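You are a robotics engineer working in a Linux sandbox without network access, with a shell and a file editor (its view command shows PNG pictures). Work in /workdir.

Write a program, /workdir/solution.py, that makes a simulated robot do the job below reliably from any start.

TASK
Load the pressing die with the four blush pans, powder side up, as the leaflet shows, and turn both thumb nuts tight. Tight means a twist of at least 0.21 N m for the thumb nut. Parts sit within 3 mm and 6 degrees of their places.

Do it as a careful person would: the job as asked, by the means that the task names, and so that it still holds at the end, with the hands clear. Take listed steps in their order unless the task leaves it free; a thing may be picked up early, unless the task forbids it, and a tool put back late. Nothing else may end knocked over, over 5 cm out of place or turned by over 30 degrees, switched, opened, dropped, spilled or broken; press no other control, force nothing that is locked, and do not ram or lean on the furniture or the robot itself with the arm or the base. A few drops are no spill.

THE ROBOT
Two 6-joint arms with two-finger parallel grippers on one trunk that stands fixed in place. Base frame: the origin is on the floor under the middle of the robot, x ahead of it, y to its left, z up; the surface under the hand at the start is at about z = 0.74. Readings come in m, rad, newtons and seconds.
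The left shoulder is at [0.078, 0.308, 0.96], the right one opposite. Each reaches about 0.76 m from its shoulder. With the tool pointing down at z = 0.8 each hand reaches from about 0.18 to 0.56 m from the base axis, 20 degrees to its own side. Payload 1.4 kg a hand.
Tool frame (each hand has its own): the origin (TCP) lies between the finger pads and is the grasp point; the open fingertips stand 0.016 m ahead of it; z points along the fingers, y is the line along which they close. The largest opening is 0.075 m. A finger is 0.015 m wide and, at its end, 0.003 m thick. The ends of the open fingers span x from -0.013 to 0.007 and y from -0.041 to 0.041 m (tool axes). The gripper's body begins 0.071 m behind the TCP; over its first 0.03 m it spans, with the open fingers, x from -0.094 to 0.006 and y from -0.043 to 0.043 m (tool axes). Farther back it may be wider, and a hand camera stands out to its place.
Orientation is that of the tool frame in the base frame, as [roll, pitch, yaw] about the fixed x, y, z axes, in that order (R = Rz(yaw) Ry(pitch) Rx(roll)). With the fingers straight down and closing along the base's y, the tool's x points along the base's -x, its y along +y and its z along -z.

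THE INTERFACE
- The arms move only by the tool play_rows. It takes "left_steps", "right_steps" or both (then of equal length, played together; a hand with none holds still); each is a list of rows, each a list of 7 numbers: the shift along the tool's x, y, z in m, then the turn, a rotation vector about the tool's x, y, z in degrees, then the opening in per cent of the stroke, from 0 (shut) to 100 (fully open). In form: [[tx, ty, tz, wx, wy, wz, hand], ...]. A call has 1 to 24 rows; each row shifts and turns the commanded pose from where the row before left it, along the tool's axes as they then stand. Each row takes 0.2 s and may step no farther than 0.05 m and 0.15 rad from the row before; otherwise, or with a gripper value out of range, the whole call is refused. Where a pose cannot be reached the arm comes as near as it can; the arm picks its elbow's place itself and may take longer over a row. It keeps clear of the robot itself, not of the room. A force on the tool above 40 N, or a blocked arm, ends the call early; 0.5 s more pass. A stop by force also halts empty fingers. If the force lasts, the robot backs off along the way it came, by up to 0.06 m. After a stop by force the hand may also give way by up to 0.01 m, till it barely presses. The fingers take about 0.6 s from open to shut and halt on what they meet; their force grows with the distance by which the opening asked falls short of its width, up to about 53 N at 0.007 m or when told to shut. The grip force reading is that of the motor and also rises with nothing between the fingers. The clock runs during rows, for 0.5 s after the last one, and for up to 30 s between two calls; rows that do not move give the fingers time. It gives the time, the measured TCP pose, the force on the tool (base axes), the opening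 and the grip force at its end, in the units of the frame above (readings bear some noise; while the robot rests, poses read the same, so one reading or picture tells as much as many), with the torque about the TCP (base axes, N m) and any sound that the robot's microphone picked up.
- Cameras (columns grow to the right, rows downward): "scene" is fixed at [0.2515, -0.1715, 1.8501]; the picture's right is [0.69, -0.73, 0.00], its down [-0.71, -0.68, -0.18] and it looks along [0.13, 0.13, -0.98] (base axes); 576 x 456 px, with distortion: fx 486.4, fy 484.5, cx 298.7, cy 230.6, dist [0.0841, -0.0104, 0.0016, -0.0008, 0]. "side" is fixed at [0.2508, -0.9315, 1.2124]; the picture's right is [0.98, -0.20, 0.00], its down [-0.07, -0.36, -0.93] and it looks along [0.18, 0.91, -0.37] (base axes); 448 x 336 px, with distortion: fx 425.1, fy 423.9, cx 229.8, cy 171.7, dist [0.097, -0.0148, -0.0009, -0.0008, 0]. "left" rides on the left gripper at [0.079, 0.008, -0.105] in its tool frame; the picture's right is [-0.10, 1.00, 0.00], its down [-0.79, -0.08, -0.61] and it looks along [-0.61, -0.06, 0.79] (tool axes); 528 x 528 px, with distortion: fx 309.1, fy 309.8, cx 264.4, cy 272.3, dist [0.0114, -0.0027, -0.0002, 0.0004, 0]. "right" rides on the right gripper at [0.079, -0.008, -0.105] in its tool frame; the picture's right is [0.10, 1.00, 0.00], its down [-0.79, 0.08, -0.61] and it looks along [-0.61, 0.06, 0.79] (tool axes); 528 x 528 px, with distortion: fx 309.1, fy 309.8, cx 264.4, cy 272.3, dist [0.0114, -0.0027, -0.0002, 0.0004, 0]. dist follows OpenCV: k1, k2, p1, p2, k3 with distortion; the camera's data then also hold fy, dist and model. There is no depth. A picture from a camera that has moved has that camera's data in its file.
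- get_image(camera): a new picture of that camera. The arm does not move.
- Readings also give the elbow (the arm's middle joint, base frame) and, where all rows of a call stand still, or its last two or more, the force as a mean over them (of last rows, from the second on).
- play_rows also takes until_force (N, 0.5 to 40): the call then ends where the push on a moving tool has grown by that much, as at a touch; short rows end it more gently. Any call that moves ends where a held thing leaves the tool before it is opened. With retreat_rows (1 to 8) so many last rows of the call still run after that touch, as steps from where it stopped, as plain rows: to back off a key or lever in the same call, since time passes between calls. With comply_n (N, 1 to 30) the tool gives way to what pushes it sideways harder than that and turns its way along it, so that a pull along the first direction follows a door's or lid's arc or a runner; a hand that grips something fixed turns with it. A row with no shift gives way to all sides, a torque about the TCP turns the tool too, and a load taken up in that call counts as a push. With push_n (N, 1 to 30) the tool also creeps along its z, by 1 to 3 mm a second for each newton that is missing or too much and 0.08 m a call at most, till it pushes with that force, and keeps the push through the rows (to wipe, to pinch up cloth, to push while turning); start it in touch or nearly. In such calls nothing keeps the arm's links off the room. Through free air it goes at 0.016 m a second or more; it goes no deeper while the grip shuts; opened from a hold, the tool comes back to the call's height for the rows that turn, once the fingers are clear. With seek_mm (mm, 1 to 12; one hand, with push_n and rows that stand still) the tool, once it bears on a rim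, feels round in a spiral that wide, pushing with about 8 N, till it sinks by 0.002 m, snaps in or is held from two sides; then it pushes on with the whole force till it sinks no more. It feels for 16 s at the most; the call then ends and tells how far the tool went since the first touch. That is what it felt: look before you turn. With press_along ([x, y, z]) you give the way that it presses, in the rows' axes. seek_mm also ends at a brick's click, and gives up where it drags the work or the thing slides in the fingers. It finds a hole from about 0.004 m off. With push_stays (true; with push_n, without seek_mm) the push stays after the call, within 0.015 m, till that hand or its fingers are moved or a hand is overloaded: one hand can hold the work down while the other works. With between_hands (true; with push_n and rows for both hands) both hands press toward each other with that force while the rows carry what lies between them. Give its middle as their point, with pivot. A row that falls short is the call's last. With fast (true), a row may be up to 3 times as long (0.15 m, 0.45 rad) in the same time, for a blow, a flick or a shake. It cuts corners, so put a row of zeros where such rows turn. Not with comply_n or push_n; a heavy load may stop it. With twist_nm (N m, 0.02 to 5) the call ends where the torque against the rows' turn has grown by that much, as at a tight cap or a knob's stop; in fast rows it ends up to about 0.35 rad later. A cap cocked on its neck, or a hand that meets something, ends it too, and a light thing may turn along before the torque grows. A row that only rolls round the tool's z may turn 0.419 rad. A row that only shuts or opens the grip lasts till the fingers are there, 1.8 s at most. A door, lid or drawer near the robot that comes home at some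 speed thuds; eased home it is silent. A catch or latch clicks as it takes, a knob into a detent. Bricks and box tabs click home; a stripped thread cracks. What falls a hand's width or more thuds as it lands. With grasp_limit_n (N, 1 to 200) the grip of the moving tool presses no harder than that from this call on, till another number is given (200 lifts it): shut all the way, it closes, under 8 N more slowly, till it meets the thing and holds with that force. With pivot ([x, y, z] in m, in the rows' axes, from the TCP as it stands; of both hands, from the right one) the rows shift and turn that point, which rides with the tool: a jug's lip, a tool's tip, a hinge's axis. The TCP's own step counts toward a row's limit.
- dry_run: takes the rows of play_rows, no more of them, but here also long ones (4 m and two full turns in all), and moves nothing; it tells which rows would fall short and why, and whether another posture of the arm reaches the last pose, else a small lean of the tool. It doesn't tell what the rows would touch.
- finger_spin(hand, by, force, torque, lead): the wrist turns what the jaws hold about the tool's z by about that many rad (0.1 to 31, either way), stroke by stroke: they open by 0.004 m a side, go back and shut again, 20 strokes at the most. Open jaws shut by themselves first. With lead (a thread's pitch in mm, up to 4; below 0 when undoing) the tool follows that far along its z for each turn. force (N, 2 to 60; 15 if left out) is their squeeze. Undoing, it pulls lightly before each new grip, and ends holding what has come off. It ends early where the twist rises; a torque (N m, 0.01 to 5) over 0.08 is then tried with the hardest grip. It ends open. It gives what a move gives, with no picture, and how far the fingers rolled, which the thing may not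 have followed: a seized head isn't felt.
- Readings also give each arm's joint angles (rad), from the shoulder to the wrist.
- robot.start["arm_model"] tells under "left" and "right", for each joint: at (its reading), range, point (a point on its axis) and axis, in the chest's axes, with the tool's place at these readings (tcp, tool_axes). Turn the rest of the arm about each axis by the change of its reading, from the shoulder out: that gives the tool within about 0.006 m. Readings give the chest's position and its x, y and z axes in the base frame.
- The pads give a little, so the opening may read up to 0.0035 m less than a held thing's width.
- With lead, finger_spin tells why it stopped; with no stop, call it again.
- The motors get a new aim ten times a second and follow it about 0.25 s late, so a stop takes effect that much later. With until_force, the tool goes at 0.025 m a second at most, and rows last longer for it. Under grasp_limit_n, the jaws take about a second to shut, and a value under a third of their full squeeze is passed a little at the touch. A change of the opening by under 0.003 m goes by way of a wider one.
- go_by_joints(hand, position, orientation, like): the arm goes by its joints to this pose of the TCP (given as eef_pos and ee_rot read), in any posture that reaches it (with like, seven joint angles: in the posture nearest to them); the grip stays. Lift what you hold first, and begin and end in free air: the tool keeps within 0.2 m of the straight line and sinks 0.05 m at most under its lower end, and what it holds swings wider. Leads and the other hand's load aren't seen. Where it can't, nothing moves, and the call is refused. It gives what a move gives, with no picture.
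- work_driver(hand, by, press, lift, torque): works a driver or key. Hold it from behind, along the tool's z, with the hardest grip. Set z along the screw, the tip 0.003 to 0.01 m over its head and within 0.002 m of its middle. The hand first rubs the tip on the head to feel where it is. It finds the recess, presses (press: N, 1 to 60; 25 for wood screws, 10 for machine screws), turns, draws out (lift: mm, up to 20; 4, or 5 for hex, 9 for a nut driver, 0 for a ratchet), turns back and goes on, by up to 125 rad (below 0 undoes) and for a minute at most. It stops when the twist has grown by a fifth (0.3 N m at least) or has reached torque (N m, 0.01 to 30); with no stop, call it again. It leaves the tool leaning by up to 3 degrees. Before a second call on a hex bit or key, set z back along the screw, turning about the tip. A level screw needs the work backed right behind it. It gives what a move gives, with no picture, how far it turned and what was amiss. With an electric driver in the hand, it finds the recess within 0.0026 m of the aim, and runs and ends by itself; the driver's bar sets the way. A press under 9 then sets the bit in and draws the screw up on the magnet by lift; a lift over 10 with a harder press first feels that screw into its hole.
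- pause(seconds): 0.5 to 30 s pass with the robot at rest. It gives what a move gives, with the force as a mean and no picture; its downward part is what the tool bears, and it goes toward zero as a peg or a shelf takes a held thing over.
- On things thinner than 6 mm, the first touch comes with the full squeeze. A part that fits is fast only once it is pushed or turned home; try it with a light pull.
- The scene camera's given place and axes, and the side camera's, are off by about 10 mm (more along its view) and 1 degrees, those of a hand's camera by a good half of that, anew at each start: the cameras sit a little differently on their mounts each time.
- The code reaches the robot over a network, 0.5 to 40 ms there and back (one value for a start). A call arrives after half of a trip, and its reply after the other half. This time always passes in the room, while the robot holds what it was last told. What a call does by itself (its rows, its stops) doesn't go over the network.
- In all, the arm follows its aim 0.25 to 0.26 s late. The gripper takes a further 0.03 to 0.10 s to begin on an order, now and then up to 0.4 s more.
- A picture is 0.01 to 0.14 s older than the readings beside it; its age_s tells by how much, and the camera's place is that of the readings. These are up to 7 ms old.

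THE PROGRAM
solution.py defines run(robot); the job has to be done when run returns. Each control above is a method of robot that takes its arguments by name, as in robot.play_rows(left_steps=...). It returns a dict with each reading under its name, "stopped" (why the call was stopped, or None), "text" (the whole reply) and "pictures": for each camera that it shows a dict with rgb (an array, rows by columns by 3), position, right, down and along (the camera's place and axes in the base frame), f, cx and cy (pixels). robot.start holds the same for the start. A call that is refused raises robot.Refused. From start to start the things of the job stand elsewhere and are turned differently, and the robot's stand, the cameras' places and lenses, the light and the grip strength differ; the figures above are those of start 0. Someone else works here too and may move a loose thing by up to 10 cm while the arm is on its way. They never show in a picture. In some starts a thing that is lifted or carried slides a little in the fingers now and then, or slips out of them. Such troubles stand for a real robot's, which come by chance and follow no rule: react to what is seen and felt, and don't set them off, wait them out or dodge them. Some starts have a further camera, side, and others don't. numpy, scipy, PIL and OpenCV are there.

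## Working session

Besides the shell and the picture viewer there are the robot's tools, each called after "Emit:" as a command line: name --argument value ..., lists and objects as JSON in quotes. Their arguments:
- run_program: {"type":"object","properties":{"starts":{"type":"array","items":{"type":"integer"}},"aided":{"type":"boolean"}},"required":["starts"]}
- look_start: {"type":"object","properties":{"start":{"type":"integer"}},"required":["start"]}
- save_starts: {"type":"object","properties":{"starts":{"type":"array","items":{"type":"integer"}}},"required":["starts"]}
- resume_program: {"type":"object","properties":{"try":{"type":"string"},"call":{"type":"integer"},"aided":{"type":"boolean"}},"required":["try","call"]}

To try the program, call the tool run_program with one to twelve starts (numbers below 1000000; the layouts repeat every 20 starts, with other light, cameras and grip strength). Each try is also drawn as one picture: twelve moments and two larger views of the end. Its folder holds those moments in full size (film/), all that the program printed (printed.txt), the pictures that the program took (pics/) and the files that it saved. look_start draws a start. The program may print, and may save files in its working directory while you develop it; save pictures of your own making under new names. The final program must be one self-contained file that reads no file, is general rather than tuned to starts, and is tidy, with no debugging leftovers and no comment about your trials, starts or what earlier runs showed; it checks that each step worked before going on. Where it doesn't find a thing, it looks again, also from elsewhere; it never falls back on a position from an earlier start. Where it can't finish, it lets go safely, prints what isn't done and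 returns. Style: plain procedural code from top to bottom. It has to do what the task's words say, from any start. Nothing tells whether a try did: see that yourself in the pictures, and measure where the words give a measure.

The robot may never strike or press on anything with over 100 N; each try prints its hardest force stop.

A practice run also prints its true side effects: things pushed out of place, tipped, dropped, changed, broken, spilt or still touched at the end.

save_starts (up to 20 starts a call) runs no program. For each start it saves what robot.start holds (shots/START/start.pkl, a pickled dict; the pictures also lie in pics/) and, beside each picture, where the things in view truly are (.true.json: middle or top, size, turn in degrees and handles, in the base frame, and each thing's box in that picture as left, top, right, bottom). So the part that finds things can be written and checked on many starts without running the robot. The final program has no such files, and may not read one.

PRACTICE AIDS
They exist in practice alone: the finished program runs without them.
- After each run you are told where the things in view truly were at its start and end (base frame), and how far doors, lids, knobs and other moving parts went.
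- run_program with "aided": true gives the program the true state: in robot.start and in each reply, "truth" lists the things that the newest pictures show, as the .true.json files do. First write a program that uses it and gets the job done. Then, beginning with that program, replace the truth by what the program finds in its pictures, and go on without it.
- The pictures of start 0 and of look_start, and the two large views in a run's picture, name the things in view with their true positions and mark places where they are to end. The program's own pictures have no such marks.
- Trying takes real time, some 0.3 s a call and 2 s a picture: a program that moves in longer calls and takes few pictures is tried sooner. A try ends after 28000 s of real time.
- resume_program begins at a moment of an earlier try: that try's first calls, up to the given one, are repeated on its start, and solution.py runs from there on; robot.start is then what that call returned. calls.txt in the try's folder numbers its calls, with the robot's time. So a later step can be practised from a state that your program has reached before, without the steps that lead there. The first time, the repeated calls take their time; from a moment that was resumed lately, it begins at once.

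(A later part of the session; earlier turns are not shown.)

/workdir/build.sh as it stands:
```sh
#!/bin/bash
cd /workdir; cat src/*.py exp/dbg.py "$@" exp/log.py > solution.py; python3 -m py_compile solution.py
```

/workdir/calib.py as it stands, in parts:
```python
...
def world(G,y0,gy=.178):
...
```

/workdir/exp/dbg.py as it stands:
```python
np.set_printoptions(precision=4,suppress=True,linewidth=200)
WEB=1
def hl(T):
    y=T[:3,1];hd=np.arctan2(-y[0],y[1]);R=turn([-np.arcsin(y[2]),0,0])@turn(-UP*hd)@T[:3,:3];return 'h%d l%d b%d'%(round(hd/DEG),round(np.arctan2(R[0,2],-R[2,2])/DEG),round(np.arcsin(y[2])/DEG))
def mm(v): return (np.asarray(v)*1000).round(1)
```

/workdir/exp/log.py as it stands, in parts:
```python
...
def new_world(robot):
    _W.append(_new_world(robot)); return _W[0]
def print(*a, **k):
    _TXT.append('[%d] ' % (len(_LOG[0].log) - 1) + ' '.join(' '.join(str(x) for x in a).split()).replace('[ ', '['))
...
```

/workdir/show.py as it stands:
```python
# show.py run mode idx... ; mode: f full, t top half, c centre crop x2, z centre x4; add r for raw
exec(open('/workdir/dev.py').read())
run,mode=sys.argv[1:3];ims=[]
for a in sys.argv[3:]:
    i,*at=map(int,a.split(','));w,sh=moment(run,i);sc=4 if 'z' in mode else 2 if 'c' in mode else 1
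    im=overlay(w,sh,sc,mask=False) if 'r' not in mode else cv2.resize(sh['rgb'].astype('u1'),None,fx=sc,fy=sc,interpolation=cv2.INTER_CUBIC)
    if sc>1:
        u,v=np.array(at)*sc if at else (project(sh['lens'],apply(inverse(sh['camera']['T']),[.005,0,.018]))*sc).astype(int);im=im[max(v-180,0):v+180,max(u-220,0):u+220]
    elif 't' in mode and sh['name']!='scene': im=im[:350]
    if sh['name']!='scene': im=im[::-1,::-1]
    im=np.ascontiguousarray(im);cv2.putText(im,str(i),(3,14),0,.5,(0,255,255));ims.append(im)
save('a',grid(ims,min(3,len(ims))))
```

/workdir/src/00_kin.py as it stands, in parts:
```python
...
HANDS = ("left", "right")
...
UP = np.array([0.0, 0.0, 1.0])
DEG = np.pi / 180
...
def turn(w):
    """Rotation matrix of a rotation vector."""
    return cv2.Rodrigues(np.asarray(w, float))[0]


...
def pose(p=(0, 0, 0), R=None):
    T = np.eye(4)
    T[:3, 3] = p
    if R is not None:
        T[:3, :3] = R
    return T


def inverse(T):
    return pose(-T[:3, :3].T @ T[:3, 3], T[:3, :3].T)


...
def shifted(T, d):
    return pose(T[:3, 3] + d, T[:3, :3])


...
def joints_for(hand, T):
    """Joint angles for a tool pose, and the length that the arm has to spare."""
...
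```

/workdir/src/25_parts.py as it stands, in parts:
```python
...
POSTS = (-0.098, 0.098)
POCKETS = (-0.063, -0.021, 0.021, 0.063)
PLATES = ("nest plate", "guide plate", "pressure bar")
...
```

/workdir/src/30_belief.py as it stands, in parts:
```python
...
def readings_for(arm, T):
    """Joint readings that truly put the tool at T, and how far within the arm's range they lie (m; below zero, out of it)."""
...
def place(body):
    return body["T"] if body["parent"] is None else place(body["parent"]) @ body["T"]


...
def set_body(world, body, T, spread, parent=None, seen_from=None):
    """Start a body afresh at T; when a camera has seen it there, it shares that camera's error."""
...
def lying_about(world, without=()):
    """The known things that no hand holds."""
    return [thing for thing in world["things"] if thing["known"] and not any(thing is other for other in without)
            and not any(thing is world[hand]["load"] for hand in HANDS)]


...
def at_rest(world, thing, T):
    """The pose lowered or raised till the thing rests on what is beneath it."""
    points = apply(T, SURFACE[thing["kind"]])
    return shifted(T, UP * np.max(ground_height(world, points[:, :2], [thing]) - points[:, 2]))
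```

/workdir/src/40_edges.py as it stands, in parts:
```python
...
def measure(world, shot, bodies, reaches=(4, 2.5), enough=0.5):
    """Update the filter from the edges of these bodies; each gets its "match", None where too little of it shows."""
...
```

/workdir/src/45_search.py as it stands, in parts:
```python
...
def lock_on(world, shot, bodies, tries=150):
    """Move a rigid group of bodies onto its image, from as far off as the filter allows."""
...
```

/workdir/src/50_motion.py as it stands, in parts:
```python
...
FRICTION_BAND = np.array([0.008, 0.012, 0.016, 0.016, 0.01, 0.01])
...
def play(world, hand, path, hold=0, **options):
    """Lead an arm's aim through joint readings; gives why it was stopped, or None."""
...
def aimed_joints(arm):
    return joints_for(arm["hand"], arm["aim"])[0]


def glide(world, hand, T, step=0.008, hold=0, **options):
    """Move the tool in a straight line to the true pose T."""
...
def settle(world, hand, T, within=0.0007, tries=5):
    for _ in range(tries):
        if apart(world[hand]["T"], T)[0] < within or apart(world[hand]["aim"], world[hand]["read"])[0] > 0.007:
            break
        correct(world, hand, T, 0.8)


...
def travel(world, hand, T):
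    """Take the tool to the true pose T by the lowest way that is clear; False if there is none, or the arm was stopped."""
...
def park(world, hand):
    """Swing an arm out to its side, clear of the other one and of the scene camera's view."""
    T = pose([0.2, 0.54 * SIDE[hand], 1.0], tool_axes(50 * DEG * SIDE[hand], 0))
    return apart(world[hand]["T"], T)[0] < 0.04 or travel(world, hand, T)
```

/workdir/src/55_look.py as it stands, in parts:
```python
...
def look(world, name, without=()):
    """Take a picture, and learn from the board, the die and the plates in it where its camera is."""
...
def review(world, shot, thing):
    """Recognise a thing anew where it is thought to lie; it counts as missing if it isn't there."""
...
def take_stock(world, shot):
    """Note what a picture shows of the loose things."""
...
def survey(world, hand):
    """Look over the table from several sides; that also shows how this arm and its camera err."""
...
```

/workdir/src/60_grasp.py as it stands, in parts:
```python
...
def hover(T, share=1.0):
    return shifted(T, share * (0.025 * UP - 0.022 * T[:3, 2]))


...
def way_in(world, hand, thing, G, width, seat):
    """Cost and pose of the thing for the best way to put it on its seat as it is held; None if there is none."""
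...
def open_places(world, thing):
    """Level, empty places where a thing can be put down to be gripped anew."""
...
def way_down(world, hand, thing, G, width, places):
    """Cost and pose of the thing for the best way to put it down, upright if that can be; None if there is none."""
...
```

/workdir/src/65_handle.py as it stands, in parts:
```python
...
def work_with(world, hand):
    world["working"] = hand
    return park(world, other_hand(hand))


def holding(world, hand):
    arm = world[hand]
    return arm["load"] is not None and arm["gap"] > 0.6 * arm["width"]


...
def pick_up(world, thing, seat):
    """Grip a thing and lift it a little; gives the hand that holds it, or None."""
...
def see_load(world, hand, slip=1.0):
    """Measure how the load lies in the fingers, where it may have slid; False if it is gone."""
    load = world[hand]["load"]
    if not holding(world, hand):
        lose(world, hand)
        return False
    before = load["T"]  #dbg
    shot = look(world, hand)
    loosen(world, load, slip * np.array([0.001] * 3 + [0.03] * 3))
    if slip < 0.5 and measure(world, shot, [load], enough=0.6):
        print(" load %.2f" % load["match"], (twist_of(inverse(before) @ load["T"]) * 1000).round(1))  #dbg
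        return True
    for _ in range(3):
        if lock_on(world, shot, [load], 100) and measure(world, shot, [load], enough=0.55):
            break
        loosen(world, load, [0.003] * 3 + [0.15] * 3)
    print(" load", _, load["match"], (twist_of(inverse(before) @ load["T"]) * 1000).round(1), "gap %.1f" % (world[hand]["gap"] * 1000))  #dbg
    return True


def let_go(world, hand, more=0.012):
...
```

```bash
cd /workdir && sed -n '/pick/,$p' $(ls -d runs/* | tail -1)/out.txt
```

```text
[24] pick nest plate left [0.551 0.35 0.763] h90 l24 b0 cost 0.8
[26] look left doubt 3.5 [('boa', 0.69), ('die', None), ('gui', 0.66), ('pre', None), ('arm', 1.0)]
[26] review nest plate 1.17 (array([549.7, 350.5, 762.6]), array([0., -0., 1.]))
[28] look left doubt 1.8 [('boa', 0.95), ('die', None), ('gui', 0.69), ('pre', None), ('arm', 1.0)]
[32] gripped gap 9.2 of 11.4 off [-0.1 -0.1 -0.7] [-0.15 -0.29 0.72] 53.3
[35] look left doubt 1.9 [('boa', 1.0), ('die', None), ('gui', 0.69), ('pre', None), ('arm', 1.0)]
[35] load 0 0.6175181049879082 [-0.1 0.2 0.6 -0.7 -17.1 0.1] gap 9.2
[38] look left doubt 2.5 [('boa', 1.0), ('die', 0.73), ('gui', 0.97), ('pre', 0.97), ('arm', 1.0)]
[38] load 0 0.6438881423624028 [0. -0.2 0. 0.8 -5. 1.1] gap 9.2
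[38] holes [[-0.6, 2.2, 13.2], [-1.4, 2.2, 14.1]] roll -4.3 [0.7 -0.33 -0.7 ]
[40] look left doubt 1.1 [('boa', 1.0), ('die', 0.77), ('gui', 0.98), ('pre', 0.77), ('arm', 1.0)]
[40] load 0.64 [0. 0.1 0. -0.4 -0.8 -0.3]
[40] holes [[-0.1, 0.6, 4.3], [-0.3, 0.6, 4.8]] roll -0.2 [0.3 -0.6 0.2]
[45] holes [[-0.8, 0.0, 2.8], [-1.4, 0.0, 3.3]] roll -2.1 [2.2 -0.2 -0.3]
[46] look left doubt 1.2 [('boa', 1.0), ('die', 0.78), ('gui', 1.0), ('pre', 0.93), ('arm', 1.0)]
[46] load 0.62 [-0.1 -0. 0. 0.1 1.1 0.1]
[46] holes [[-1.0, 0.1, 2.1], [-1.5, 0.1, 2.7]] roll -4.6 [2.2 -0.2 -0.3]
[48] look right doubt 3.1 [('boa', 0.98), ('die', 0.93), ('gui', 0.97), ('pre', 0.98), ('arm', 0.93)]
[48] 0.8331213450599586
[48] holes [[-1.3, 0.2, 2.1], [-1.5, 0.2, 2.7]] roll -4.5 [1. -0.5 -0.74]
[53] holes [[0.3, -0.0, 3.7], [0.1, -0.0, 3.6]] roll 2.7 [0.3 -1.2 -1.3]
[54] holes [[1.2, -0.2, 1.4], [1.0, -0.2, 1.2]] roll 3.7 [-0.37 0.23 -0.62]
[55] look left doubt 1.1 [('boa', 0.86), ('die', 0.77), ('gui', 1.0), ('pre', 0.91), ('arm', 1.0)]
[55] load 0.63 [0.1 0. 0. 0.1 -6. 0.7]
[55] holes [[1.2, -1.0, 1.8], [0.9, -1.0, 1.4]] roll 9.9 [-0.37 0.23 -0.62]
[56] look right doubt 1.0 [('boa', 1.0), ('die', 0.92), ('gui', 0.97), ('pre', 0.97), ('arm', 0.96)]
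[56] holes [[0.8, -0.9, 2.0], [0.8, -0.9, 1.5]] roll 9.3 [-0.37 0.23 -0.62]
[57] holes [[-0.6, 0.3, -2.0], [0.5, 0.3, -1.7]] roll 2.2 [-0.17 0.09 -0.43]
[58] look left doubt 0.9 [('boa', None), ('die', 0.78), ('gui', 1.0), ('pre', 0.96), ('arm', 1.0)]
[58] load 0.62 [0. -0. -0. 0.5 0.5 0.7]
[58] holes [[-0.5, -0.4, -1.9], [0.6, -0.4, -1.6]] roll 2.8 [-0.17 0.09 -0.43]
[59] look right doubt 0.8 [('boa', 0.99), ('die', 0.93), ('gui', 1.0), ('pre', 0.98), ('arm', 0.9)]
[59] holes [[-0.6, -0.4, -2.0], [0.6, -0.4, -1.6]] roll 3.0 [-0.17 0.09 -0.43]
[60] holes [[0.3, -0.5, -5.1], [0.1, -0.5, -5.5]] roll 2.1 [-1.99 0.84 -0.89]
[61] look left doubt 0.9 [('boa', None), ('die', 0.78), ('gui', 1.0), ('pre', 0.98), ('arm', 1.0)]
[61] load 0.61 [0. -0. -0. 0.2 -0.8 0.8]
[61] holes [[0.1, -0.7, -5.3], [-0.2, -0.7, -5.5]] roll 3.3 [-1.99 0.84 -0.89]
[62] look right doubt 0.8 [('boa', 1.0), ('die', 0.91), ('gui', 0.99), ('pre', 0.97), ('arm', 0.9)]
[62] holes [[-0.1, -0.7, -5.3], [-0.1, -0.7, -5.5]] roll 3.4 [-1.99 0.84 -0.89]
[63] holes [[-0.3, -0.1, -9.0], [-0.4, -0.1, -8.2]] roll -5.9 [-0.68 0.32 -0.57]
[64] look left doubt 1.0 [('boa', None), ('die', 0.78), ('gui', 1.0), ('pre', 0.94), ('arm', 1.0)]
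[64] load 0 0.6047001770160869 [0.1 -0. -0. -0.1 -2. 0.5] gap 9.2
[64] holes [[-0.3, -0.5, -9.0], [-0.3, -0.6, -8.3]] roll -3.2 [-0.68 0.32 -0.57]
[65] look right doubt 0.8 [('boa', 0.99), ('die', 0.9), ('gui', 0.97), ('pre', 0.97), ('arm', 0.91)]
[65] holes [[-0.4, -0.5, -8.9], [-0.3, -0.5, -8.2]] roll -3.7 [-0.68 0.32 -0.57]
```

```bash
cd /workdir && OMP_NUM_THREADS=1 python3 show.py 009_start10 t 26 35 46 48 64 65
```

```text
(no output)
```

View /workdir/tmp/a.png

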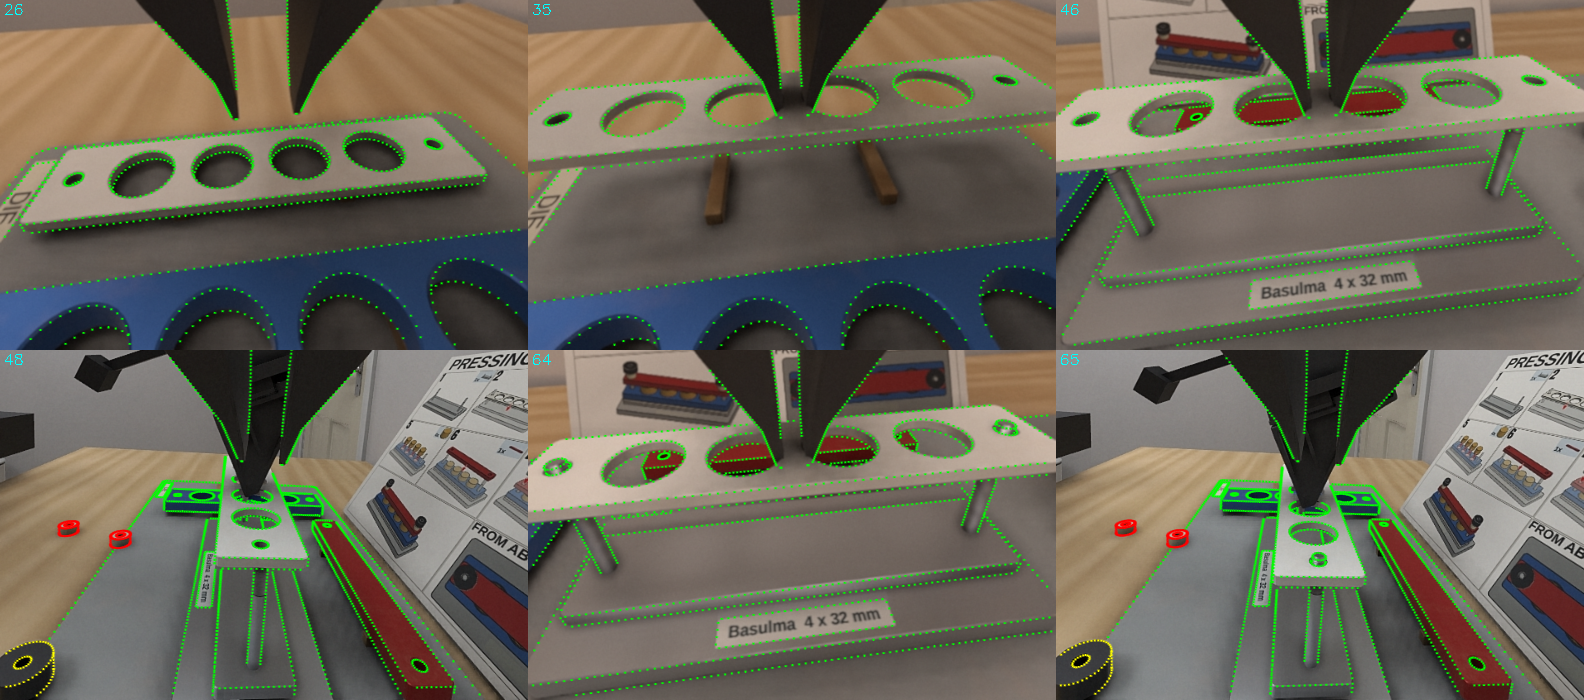

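```bash
cd /workdir && cat > src/70_insert.py <<'EOF'
# ---------------------------------------------------------------- seating a part
# A seat is a dict: the kind of part, its pose "T" in the die's axes, and the "thing" that sits there, if any.
# "entry" is how far above the seat the part meets the rim that guides it, "release" how far above it the fingers open.

STACK = [("nest plate", (0.0,), 0.025, 0.0677, 0.0005), ("blush pan", POCKETS, 0.027, 0.006, 0.003),
         ("guide plate", (0.0,), 0.035, 0.0617, 0.0), ("brass punch", POCKETS, 0.045, 0.01, 0.0005),
         ("pressure bar", (0.0,), 0.064, 0.0317, 0.0), ("thrust collar", POSTS, 0.075, 0.0197, 0.0005),
         ("thumb nut", POSTS, 0.0885, 0.0097, 0.0)]


def new_seats():
    return [{"kind": kind, "T": pose([0, y, z]), "entry": entry, "release": release, "thing": None}
            for kind, ys, z, entry, release in STACK for y in ys[::-1]]


def seat_pose(world, seat):
    return place(world["die"]) @ seat["T"]


def tool_over(world, hand, seat, lift):
    """The tool pose that holds the load this far above its seat."""
    return shifted(seat_pose(world, seat), lift * UP) @ inverse(world[hand]["load"]["T"])


def off_seat(world, thing, seat):
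    """How far a thing lies from its seat, in the die's axes, and its tilt."""
    T = inverse(place(world["die"])) @ place(thing)
    return T[:3, 3] - seat["T"][:3, 3], np.arccos(np.clip(T[2, 2], -1, 1))


def pressing(arm):
    """How far the tool's aim lies below it."""
    return arm["read"][2, 3] - arm["aim"][2, 3]


def feel_down(world, hand, seat, lift, step, aside=(0, 0, 0)):
    """Lower the load step by step to this height above its seat; False if it comes to bear on something before."""
    arm = world[hand]
    for _ in range(30):
        height = off_seat(world, arm["load"], seat)[0][2]
        if height < lift + 0.0006 or pressing(arm) > 0.0032 or not holding(world, hand):
            break
        T = shifted(tool_over(world, hand, seat, max(height - step, lift - 0.0005)), aside)
        lag = np.clip(aimed_joints(arm) - arm["q"], -FRICTION_BAND, FRICTION_BAND) * (step > 0.003) + (aimed_joints(arm) - arm["q"]) * (step <= 0.003)
        if play(world, hand, np.linspace(aimed_joints(arm), readings_for(arm, T)[0] + lag, 4)[1:]):
            break
    print(" down", mm(off_seat(world, arm["load"], seat)[0]), "lag", mm((arm["read"] - arm["aim"])[:3, 3]), arm["force"])  #dbg
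    return off_seat(world, arm["load"], seat)[0][2] < lift + 0.0006


def wiggle(world, hand, radius, yaw):
    """Rub the load in small circles, and to and fro about the upright, as it bears on a rim."""
    arm = world[hand]
    A, path = arm["aim"], []
    for k in range(1, 24):
        size = min(k / 18, (23 - k) / 4, 1)
        T = pose(A[:3, 3] + size * radius * np.array([np.cos(k), np.sin(k), 0]), turn(UP * size * yaw * np.sin(0.62 * k)) @ A[:3, :3])
        path.append(joints_for(hand, T)[0])
    play(world, hand, path)
    print(" wiggled", mm(off_seat(world, arm["load"], world["seat"])[0]), "lag", mm((arm["read"] - arm["aim"])[:3, 3]), arm["force"])  #dbg


def enter(world, hand, seat):
    """Get the load past the rim that guides it."""
    arm, entry = world[hand], seat["entry"]
    inside = entry - (0.005 if seat["kind"] in PLATES else 0.0025 if seat["kind"] == "blush pan" else 0.005)
    for attempt in range(7):
        glide(world, hand, tool_over(world, hand, seat, entry + 0.004), 0.003, hold=1)
        if not see_load(world, hand, 0.3):
            return False
        aside = world["random"].normal(size=3) * [1, 1, 0] * 0.0002 * attempt
        settle(world, hand, shifted(tool_over(world, hand, seat, entry + 0.003), aside), 0.001, 2)
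        for radius in (0.002, 0.0035, None):
            if feel_down(world, hand, seat, inside, 0.0015, aside):
                return True
            if radius and holding(world, hand):
                wiggle(world, hand, radius, 7 * radius * (seat["kind"] in PLATES))
    return False


def withdraw(world, hand):
    T = world[hand]["T"]
    glide(world, hand, shifted(T, 0.012 * UP), 0.004)
    glide(world, hand, hover(T), hold=1)


def check_seat(world, shot, thing, seat):
    """Whether the picture shows the thing properly on its seat."""
    set_body(world, thing, seat_pose(world, seat), [0.001, 0.001, 0.002, 0.05, 0.05, 0.01], world["die"])
    seen = lock_on(world, shot, [thing], 60) and measure(world, shot, [thing], enough=0.4)
    offset, tilt = off_seat(world, thing, seat)
    print("seated?", thing["kind"], seen, thing.get("match"), mm(offset), "tilt %.1f" % (tilt / DEG))  #dbg
    return seen and np.abs(offset).max() < 0.002 and tilt < 4 * DEG


def insert(world, hand, seat):
    """Put the hand's load on its seat."""
    arm = world[hand]
    thing = arm["load"]
    world["seat"] = seat  #dbg
    if not travel(world, hand, tool_over(world, hand, seat, seat["entry"] + 0.014)) or not see_load(world, hand):
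        return False
    if not enter(world, hand, seat):
        return False
    for _ in range(3):
        if feel_down(world, hand, seat, seat["release"] + 0.005, 0.006) and feel_down(world, hand, seat, seat["release"], 0.002):
            break
        if off_seat(world, thing, seat)[0][2] < seat["release"] + 0.002:
            break
        wiggle(world, hand, 0.002, 0.01 * (seat["kind"] in PLATES))
    if seat["kind"] in PLATES: look(world, hand)  #dbg
    let_go(world, hand, 0.008)
    withdraw(world, hand)
    return check_seat(world, look(world, hand, [thing]), thing, seat)


def put_down(world, hand):
    """Put the load down in a free place, to be gripped anew."""
    arm = world[hand]
    thing = arm["load"]
    way = way_down(world, hand, thing, inverse(thing["T"]), arm["width"], open_places(world, thing))
    if way is None or not travel(world, hand, hover(way[1] @ inverse(thing["T"]))) or not see_load(world, hand):
        return
    T = at_rest(world, thing, way[1]) @ inverse(thing["T"])
    print("put down", way[1][:3, 3], way[1][:3, 2], hl(T))  #dbg
    glide(world, hand, shifted(T, 0.004 * UP), 0.005)
    settle(world, hand, shifted(T, 0.0005 * UP), 0.001, 2)
    let_go(world, hand)
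    withdraw(world, hand)
    review(world, look(world, hand, [thing]), thing)


def fill(world, seat):
    """Fetch a part of the seat's kind and seat it."""
    for _ in range(5):
        loose = [thing for thing in lying_about(world) if thing["kind"] == seat["kind"] and thing["parent"] is None]
        if not loose:
            for hand in HANDS:
                park(world, hand)
            take_stock(world, look(world, "scene"))
            continue
        thing = min(loose, key=lambda thing: np.linalg.norm(place(thing)[:3, 3] - seat_pose(world, seat)[:3, 3]))
        hand = pick_up(world, thing, seat_pose(world, seat))
        if hand is None:
            continue
        way = way_in(world, hand, thing, inverse(thing["T"]), world[hand]["width"], seat_pose(world, seat))
        if way is None:
            put_down(world, hand)
        else:
            seat["T"] = inverse(place(world["die"])) @ way[1]
            if insert(world, hand, seat):
                seat["thing"] = thing
                return True
        if world[hand]["load"] is not None or thing["parent"] is not None:
            return False
    return False


EOF
sed -i 's/enough=0.6):/enough=0.5):/; s/enough=0.55):/enough=0.45):/' src/65_handle.py
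cat > exp/e7.py <<'EOF'
def run(robot):
    w=new_world(robot)
    for h in HANDS: park(w,h)
    take_stock(w,look(w,'scene'))
    for h in HANDS[::-1]: work_with(w,h);survey(w,h)
    w['seats']=new_seats()
    for seat in w['seats'][:-2]:
        if not fill(w,seat): print('FAILED',seat['kind']);return
    print('done')
EOF
./build.sh exp/e7.py
cat > out.sh <<'EOF'
#!/bin/bash
# out.sh run [from] [to]
awk -v a=${2:-24} -v b=${3:-99999} '{n=substr($1,2)+0; if((n>=a&&n<=b)||$1!~/^\[/)print}' /workdir/runs/$1/out.txt | grep -v "${4:-\] look}" | sed 's/array//g; s/\(\.[0-9][0-9][0-9]\)[0-9]*/\1/g; s/, / /g'
EOF
chmod +x out.sh
```

```text
(no output)
```

Emit:
run_program --starts '[10]'

```text
start 10: the program ran to its end; ended at 139 s after 92 calls; force stops 0; side effects: none; picture: runs/010_start10/film.png
truly, at the start (base frame, m): nest plate middle [0.55, 0.352, 0.763], turned 0.0 degrees; guide plate middle [0.55, 0.268, 0.767], turned 0.0 degrees; pressure bar middle [0.65, 0.09, 0.766], turned -90.0 degrees; blush pan middle [0.259, -0.087, 0.745], turned -70.0 degrees; brass punch middle [0.594, -0.138, 0.765], turned 125.0 degrees; blush pan middle [0.316, 0.029, 0.745], turned 90.0 degrees; brass punch middle [0.417, -0.094, 0.765], turned 24.0 degrees; blush pan middle [0.446, -0.21, 0.757], turned -165.0 degrees; brass punch middle [0.652, -0.26, 0.753], turned -45.0 degrees; blush pan middle [0.528, -0.178, 0.757], turned -15.0 degrees; brass punch middle [0.471, -0.072, 0.765], turned 11.0 degrees; thrust collar middle [0.408, 0.169, 0.757], turned -140.0 degrees; thrust collar middle [0.33, 0.216, 0.745], turned -1.0 degrees; thumb nut middle [0.533, -0.091, 0.76], turned 92.0 degrees; thumb nut middle [0.411, 0.002, 0.76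], turned 12.0 degrees; pink face cloth middle [0.256, -0.615, 0.761], its own corners [[0.233, -0.526, 0.743], [0.288, -0.619, 0.743], [0.258, -0.723, 0.743], [0.162, -0.572, 0.743]], 33% lying open
truly, at the end (base frame, m): nest plate middle [0.545, 0.09, 0.777], turned -90.0 degrees; guide plate middle [0.55, 0.268, 0.767], turned 0.0 degrees; pressure bar middle [0.65, 0.09, 0.766], turned -90.0 degrees; blush pan middle [0.259, -0.087, 0.745], turned -70.0 degrees; brass punch middle [0.594, -0.138, 0.765], turned 125.0 degrees; blush pan middle [0.545, 0.152, 0.779], turned 61.0 degrees; brass punch middle [0.417, -0.094, 0.765], turned 24.0 degrees; blush pan middle [0.446, -0.21, 0.757], turned -165.0 degrees; brass punch middle [0.652, -0.26, 0.753], turned -45.0 degrees; blush pan middle [0.528, -0.178, 0.757], turned -15.0 degrees; brass punch middle [0.471, -0.072, 0.765], turned 11.0 degrees; thrust collar middle [0.408, 0.169, 0.757], turned -140.0 degrees; thrust collar middle [0.33, 0.216, 0.745], turned -1.0 degrees; thumb nut middle [0.533, -0.091, 0.76], turned 92.0 degrees; thumb nut middle [0.411, 0.002, 0.76], turned 12.0 degrees; die base middle [0.545, 0.09, 0.797], turned -90.0 degrees
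[92] FAILED blush pan cpu 21
```

```bash
cd /workdir && ./out.sh 010_start10
```

```text
[24] review thrust collar 1.62 (([329.  214.1 745.1]) ([-0. -0. 1.]))
[24] pick nest plate left [0.55 0.35 0.763] h90 l24 b0 cost 0.8
[26] review nest plate 1.17 (([549.4 350.1 763.2]) ([0. -0. 1.]))
[31] gripped gap 8.9 of 11.4 off [-0.3 -0.4 0.5] [-0.16 -0.4 1.78] 53.0
[34] load 0 0.577 [-0.4 0.5 0.8 -2.4 -5.5 -2.9] gap 8.9
[37] load 0 0.641 [0.1 -0.5 -0.1 1.8 -3.9 2.5] gap 8.9
[39] load 0.63 [0.1 0.1 -0. -0.5 -0.4 -0.5]
[48] down [-0. 0.3 62. ] lag [0.4 0.9 0.9] [0.3 0.4 -0.6]
[58] down [0.5 0.6 5.7] lag [0.4 1.1 1.8] [1.3 0. -0.3]
[62] down [-0.1 -0. 0.8] lag [0.1 0.8 3.4] [-0.3 0.1 5.1]
[67] seated? nest plate True 0.704 [-0.4 -0.4 0.3] tilt 0.2
[67] pick blush pan left [0.314 0.026 0.745] h-43 l18 b0 cost 0.6
[69] review blush pan 1.41 (([315.2 25.4 744.5]) ([0. -0. 1.]))
[76] gripped gap 30.7 of 32.0 off [0.1 0.3 0.1] [0.12 -0.22 0.55] 26.5
[79] load 0 0.767 [0.8 -0.9 -0.1 -8.6 -2.2 2.3] gap 30.7
[81] load 2 0.767 [-0. 0. 0. 0.4 0.3 -0.2] gap 30.7
[83] load 1.00 [2.1 -2.9 -2.9 -2.3 -19.5 0.2]
[88] down [-0.7 0.7 3. ] lag [-0.3 0.6 0.5] [1. -0.6 1.1]
[88] down [-0.7 0.7 3. ] lag [-0.3 0.6 0.5] [1. -0.6 1.1]
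[88] down [-0.7 0.7 3. ] lag [-0.3 0.6 0.5] [1. -0.6 1.1]
[92] seated? blush pan True 0.745 [-0.5 -1. 0.7] tilt 4.5
[92] FAILED blush pan
```

```bash
cd /workdir && ls && wc -l src/*.py exp/*.py && cat build.sh && cat src/00_kin.py src/10_cam.py src/20_shapes.py
```

```text
__pycache__
build.sh
calib.py
dev.py
exp
kin2.py
kinfit.py
mont.py
out.sh
pics
runs
shots
show.py
solution.py
src
start0
tab.py
tmp
  133 src/00_kin.py
   37 src/10_cam.py
   94 src/20_shapes.py
  106 src/25_parts.py
  205 src/30_belief.py
  149 src/40_edges.py
  299 src/45_search.py
  149 src/50_motion.py
  107 src/55_look.py
  163 src/60_grasp.py
  101 src/65_handle.py
  158 src/70_insert.py
   31 exp/basic.py
    5 exp/dbg.py
   21 exp/e1.py
   30 exp/e2.py
   15 exp/e3.py
   30 exp/e4.py
    8 exp/e5.py
   19 exp/e6.py
    9 exp/e7.py
   34 exp/log.py
 1903 total
#!/bin/bash
cd /workdir; cat src/*.py exp/dbg.py "$@" exp/log.py > solution.py; python3 -m py_compile solution.py
import functools
import itertools

import cv2
import numpy as np
from scipy.linalg import block_diag
from scipy.spatial import cKDTree
from scipy.spatial.transform import Rotation

HANDS = ("left", "right")
SIDE = {"left": 1.0, "right": -1.0}
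UP = np.array([0.0, 0.0, 1.0])
DEG = np.pi / 180


# ---------------------------------------------------------------- poses

def unit(v):
    v = np.asarray(v, float)
    return v / max(np.linalg.norm(v), 1e-12)


def turn(w):
    """Rotation matrix of a rotation vector."""
    return cv2.Rodrigues(np.asarray(w, float))[0]


def turn_vector(R):
    return Rotation.from_matrix(R).as_rotvec()


def pose(p=(0, 0, 0), R=None):
    T = np.eye(4)
    T[:3, 3] = p
    if R is not None:
        T[:3, :3] = R
    return T


def inverse(T):
    return pose(-T[:3, :3].T @ T[:3, 3], T[:3, :3].T)


def apply(T, points):
    return np.asarray(points, float) @ T[:3, :3].T + T[:3, 3]


def shifted(T, d):
    return pose(T[:3, 3] + d, T[:3, :3])


def blend(A, B, s):
    w = turn_vector(B[:3, :3] @ A[:3, :3].T)
    return pose(A[:3, 3] + s * (B[:3, 3] - A[:3, 3]), turn(s * w) @ A[:3, :3])


def apart(A, B):
    """Distance and angle between two poses."""
    return np.linalg.norm(A[:3, 3] - B[:3, 3]), np.linalg.norm(turn_vector(A[:3, :3].T @ B[:3, :3]))


def wrap(a):
    return (a + np.pi) % (2 * np.pi) - np.pi


def tool_axes(heading, lean, bank=0.0):
    """Fingers down, leaning toward the heading; with no bank they close along a level line."""
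    return turn(UP * heading) @ turn([bank, 0, 0]) @ turn([0, -lean, 0]) @ np.diag([-1.0, 1.0, -1.0])


# ---------------------------------------------------------------- arm model

UPPER_ARM, FOREARM, WRIST_LINK, SHOULDER_OUT, ELBOW_ZERO = 0.264, 0.2522, 0.074, 0.02, 0.2402
WRIST_TO_TCP = np.array([0.044, 0.0, 0.1663])
JOINT_LOW = np.array([-2.58, -1.535, 0.035, -1.535, 0.035, -2.059])
JOINT_HIGH = np.array([3.01, 2.059, 3.054, 1.535, 3.106, 2.059])


def arm_root(hand):
    return np.array([0.06, 0.3 * SIDE[hand], 0.96])


def forward(hand, q):
    """Tool pose, and a point and the axis of each joint."""
    s = SIDE[hand]
    out = np.array([np.cos(q[0]), -s * np.sin(q[0]), 0.0])
    n = np.array([-out[1], out[0], 0.0])
    a, b, c = q[1], q[1] + q[2] - ELBOW_ZERO, q[1] + q[2] + q[3]
    shoulder = arm_root(hand) + SHOULDER_OUT * out
    elbow = shoulder + UPPER_ARM * (np.sin(a) * out + np.cos(a) * UP)
    knuckle = elbow + FOREARM * (np.sin(b) * out + np.cos(b) * UP)
    d = np.sin(c) * out + np.cos(c) * UP
    e = np.sin(c) * UP - np.cos(c) * out
    wrist = knuckle + WRIST_LINK * d
    swing, roll = s * (q[4] - np.pi / 2), -s * q[5]
    z = np.cos(swing) * d + np.sin(swing) * n
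    y = np.cos(swing) * n - np.sin(swing) * d
    R = np.column_stack([np.sin(roll) * y - np.cos(roll) * e, np.cos(roll) * y + np.sin(roll) * e, z])
    points = np.array([arm_root(hand), shoulder, elbow, knuckle, wrist, wrist])
    return pose(wrist + R @ WRIST_TO_TCP, R), points, np.array([-s * UP, n, n, n, s * e, -s * z])


def jacobian(hand, q):
    T, points, axes = forward(hand, q)
    return np.vstack([np.cross(axes, T[:3, 3] - points).T, axes.T])


def joints_for(hand, T):
    """Joint angles for a tool pose, and the length that the arm has to spare."""
    s = SIDE[hand]
    x, z = T[:3, 0], T[:3, 2]
    wrist = T[:3, 3] - T[:3, :3] @ WRIST_TO_TCP - arm_root(hand)
    azimuth = np.arctan2(wrist[1], wrist[0])
    out = np.array([np.cos(azimuth), np.sin(azimuth), 0.0])
    n = np.array([-out[1], out[0], 0.0])
    c = np.pi - np.arctan2(z @ out, -z[2])
    d = np.sin(c) * out + np.cos(c) * UP
    e = np.sin(c) * UP - np.cos(c) * out
    r, h = wrist @ out - SHOULDER_OUT - WRIST_LINK * np.sin(c), wrist[2] - WRIST_LINK * np.cos(c)
    span = np.hypot(r, h)
    bend = np.arccos(np.clip((span ** 2 - UPPER_ARM ** 2 - FOREARM ** 2) / (2 * UPPER_ARM * FOREARM), -1, 1))
    a = np.arctan2(r, h) - np.arctan2(FOREARM * np.sin(bend), UPPER_ARM + FOREARM * np.cos(bend))
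    swing = np.arcsin(np.clip(z @ n, -1, 1))
    y = np.cos(swing) * n - np.sin(swing) * d
    roll = np.arctan2(x @ y, -x @ e)
    q = [-s * azimuth, a, bend + ELBOW_ZERO, c - a - bend - ELBOW_ZERO, np.pi / 2 + s * swing, -s * roll]
    return np.array(q), UPPER_ARM + FOREARM - span


def reachable(hand, T, spare=0.006, margin=0.05):
    q, left_over = joints_for(hand, T)
    return left_over >= spare and bool(np.all(q > JOINT_LOW + margin) and np.all(q < JOINT_HIGH - margin))


# ---------------------------------------------------------------- cameras

def project(lens, points):
    """Pixels of points that are given in the camera's own axes."""
    f, fy, cx, cy, k1, k2, p1, p2, k3 = lens
    z = np.maximum(points[..., 2], 1e-4)
    x, y = np.clip(points[..., 0] / z, -1.5, 1.5), np.clip(points[..., 1] / z, -1.5, 1.5)
    r2 = x * x + y * y
    gain = 1 + r2 * (k1 + r2 * (k2 + r2 * k3))
    return np.stack([cx + f * (x * gain + 2 * p1 * x * y + p2 * (r2 + 2 * x * x)),
                     cy + fy * (y * gain + 2 * p2 * x * y + p1 * (r2 + 2 * y * y))], -1)


def sight_lines(lens, pixels):
    """Directions of pixels in the camera's own axes."""
    K = np.array([[lens[0], 0, lens[2]], [0, lens[1], lens[3]], [0, 0, 1]])
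    xy = cv2.undistortPoints(np.asarray(pixels, float).reshape(-1, 1, 2), K, np.array(lens[4:])).reshape(-1, 2)
    return np.column_stack([xy, np.ones(len(xy))])


def lens_of(picture):
    dist = list(picture.get("dist", [])) + [0.0] * 5
    return (picture["f"], picture.get("fy", picture["f"]), picture["cx"], picture["cy"], *dist[:5])


def stated_pose(picture):
    axes = np.column_stack([picture["right"], picture["down"], picture["along"]])
    return pose(picture["position"], Rotation.from_matrix(axes).as_matrix())


def sample(image, pixels):
    pixels = np.asarray(pixels, np.float32)
    if pixels.ndim == 2:
        return sample(image, pixels[None])[0]
    return cv2.remap(image, pixels[..., 0], pixels[..., 1], cv2.INTER_LINEAR, borderMode=cv2.BORDER_REPLICATE)


# ---------------------------------------------------------------- shapes

def slab(half, z, corner=0.001, at=(0.0, 0.0), holes=(), rims=(1.0, 1.0), gap=0.003):
    """A plate with round corners and holes, with sample points along its lower and upper rim."""
    inner = np.array(half) - corner
    points, normals, lengths = [], [], []
    for k in range(4):
        out, across = np.round([np.cos(k * np.pi / 2), np.sin(k * np.pi / 2)]), np.round([-np.sin(k * np.pi / 2), np.cos(k * np.pi / 2)])
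        length = 2 * inner[1 - k % 2]
        count = int(round(length / gap))
        for i in range(count):
            points.append(out * half + across * length * ((i + 0.5) / count - 0.5))
            normals.append(out)
            lengths.append(length / count)
        count = 0 if corner < 0.0035 else 4 if corner < 0.009 else 12
        for a in (k + (np.arange(count) + 0.5) / max(count, 1)) * np.pi / 2:
            normals.append(np.array([np.cos(a), np.sin(a)]))
            points.append((out + across) * inner + corner * normals[-1])
            lengths.append(corner * np.pi / 2 / count)
    for x, y, r in holes:
        count = 20 if r < 0.008 else 40
        for a in np.arange(count) * 2 * np.pi / count:
            normals.append(-np.array([np.cos(a), np.sin(a)]))
            points.append([x, y] - r * normals[-1])
            lengths.append(2 * np.pi * r / count)
    points, normals, lengths = np.array(points) + at, np.array(normals), np.array(lengths)[:, None]
    ones = np.ones_like(lengths)
    rim = [np.hstack([points, height * ones, normals[:, ::-1] * [-1, 1] * lengths, 0 * ones, weight * ones])
           for height, weight in zip(z, rims) if weight > 0]
    return {"half": np.array(half), "z": z, "corner": corner, "at": np.array(at), "holes": holes,
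            "rim": np.vstack(rim) if rim else np.zeros((0, 7))}


def disc(radius, z, at=(0.0, 0.0), bore=0.0, rims=(1.0, 1.0)):
    return slab((radius, radius), z, radius, at, [(0.0, 0.0, bore)] if bore else [], rims)


def outside_flat(solid, xy, holes=True):
    """Distance from a solid's outline, below zero within it."""
    xy = xy - solid["at"]
    d = np.abs(xy) - (solid["half"] - solid["corner"])
    d = np.hypot(np.maximum(d[..., 0], 0), np.maximum(d[..., 1], 0)) + np.minimum(np.maximum(d[..., 0], d[..., 1]), 0) - solid["corner"]
    for x, y, r in solid["holes"] if holes else ():
        d = np.maximum(d, r - np.hypot(xy[..., 0] - x, xy[..., 1] - y))
    return d


def outside(solid, points):
    flat = outside_flat(solid, points[..., :2])
    tall = np.maximum(solid["z"][0] - points[..., 2], points[..., 2] - solid["z"][1])
    return np.hypot(np.maximum(flat, 0), np.maximum(tall, 0)) + np.minimum(np.maximum(flat, tall), 0)


def hidden_by(solid, points, eye, grow):
    """Which points a solid, grown by so much, hides from the eye."""
    low = np.append(solid["at"] - solid["half"], solid["z"][0]) - grow
    high = np.append(solid["at"] + solid["half"], solid["z"][1]) + grow
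    hidden = np.zeros(len(points), bool)
    if high[2] <= low[2]:
        return hidden
    ray = eye - points + 1e-12
    a, b = (low - points) / ray, (high - points) / ray
    enter, leave = np.maximum(np.minimum(a, b).max(1), 0), np.minimum(np.maximum(a, b).min(1), 1)
    hit = np.flatnonzero(enter < leave)
    if len(hit):
        s = enter[hit, None] + (leave - enter)[hit, None] * np.linspace(0, 1, 14)
        hidden[hit] = (outside_flat(solid, points[hit, None, :2] + s[..., None] * ray[hit, None, :2]) < grow).any(1)
    return hidden


def edges_of(shape, eye):
    """Edge samples of a shape that the eye sees: point, tangent (as long as the sample) and weight."""
    rows = [solid["rim"] for solid in shape]
    for solid in shape:
        (z0, z1), r = solid["z"], solid["corner"]
        count = int((z1 - z0) / 0.002)
        for signs in ((1, 1), (1, -1), (-1, 1), (-1, -1)) if count else ():
            middle = solid["at"] + (solid["half"] - r) * signs
            away = eye[:2] - middle
            if np.hypot(*away) < 1.5 * r:
                continue
            for a in np.arctan2(away[1], away[0]) + np.array([1, -1]) * np.arccos(r / np.hypot(*away)):
                normal = np.array([np.cos(a), np.sin(a)])
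                if np.all(normal * signs >= 0):
                    upright = np.tile([*(middle + r * normal), 0, 0, 0, (z1 - z0) / count, 1], (count, 1))
                    upright[:, 2] = z0 + (z1 - z0) * (np.arange(count) + 0.5) / count
                    rows.append(upright)
    rows = np.vstack(rows)
    seen = np.ones(len(rows), bool)
    for solid in shape:
        seen &= ~hidden_by(solid, rows[:, :3], eye, -0.00012)
    return rows, seen
```

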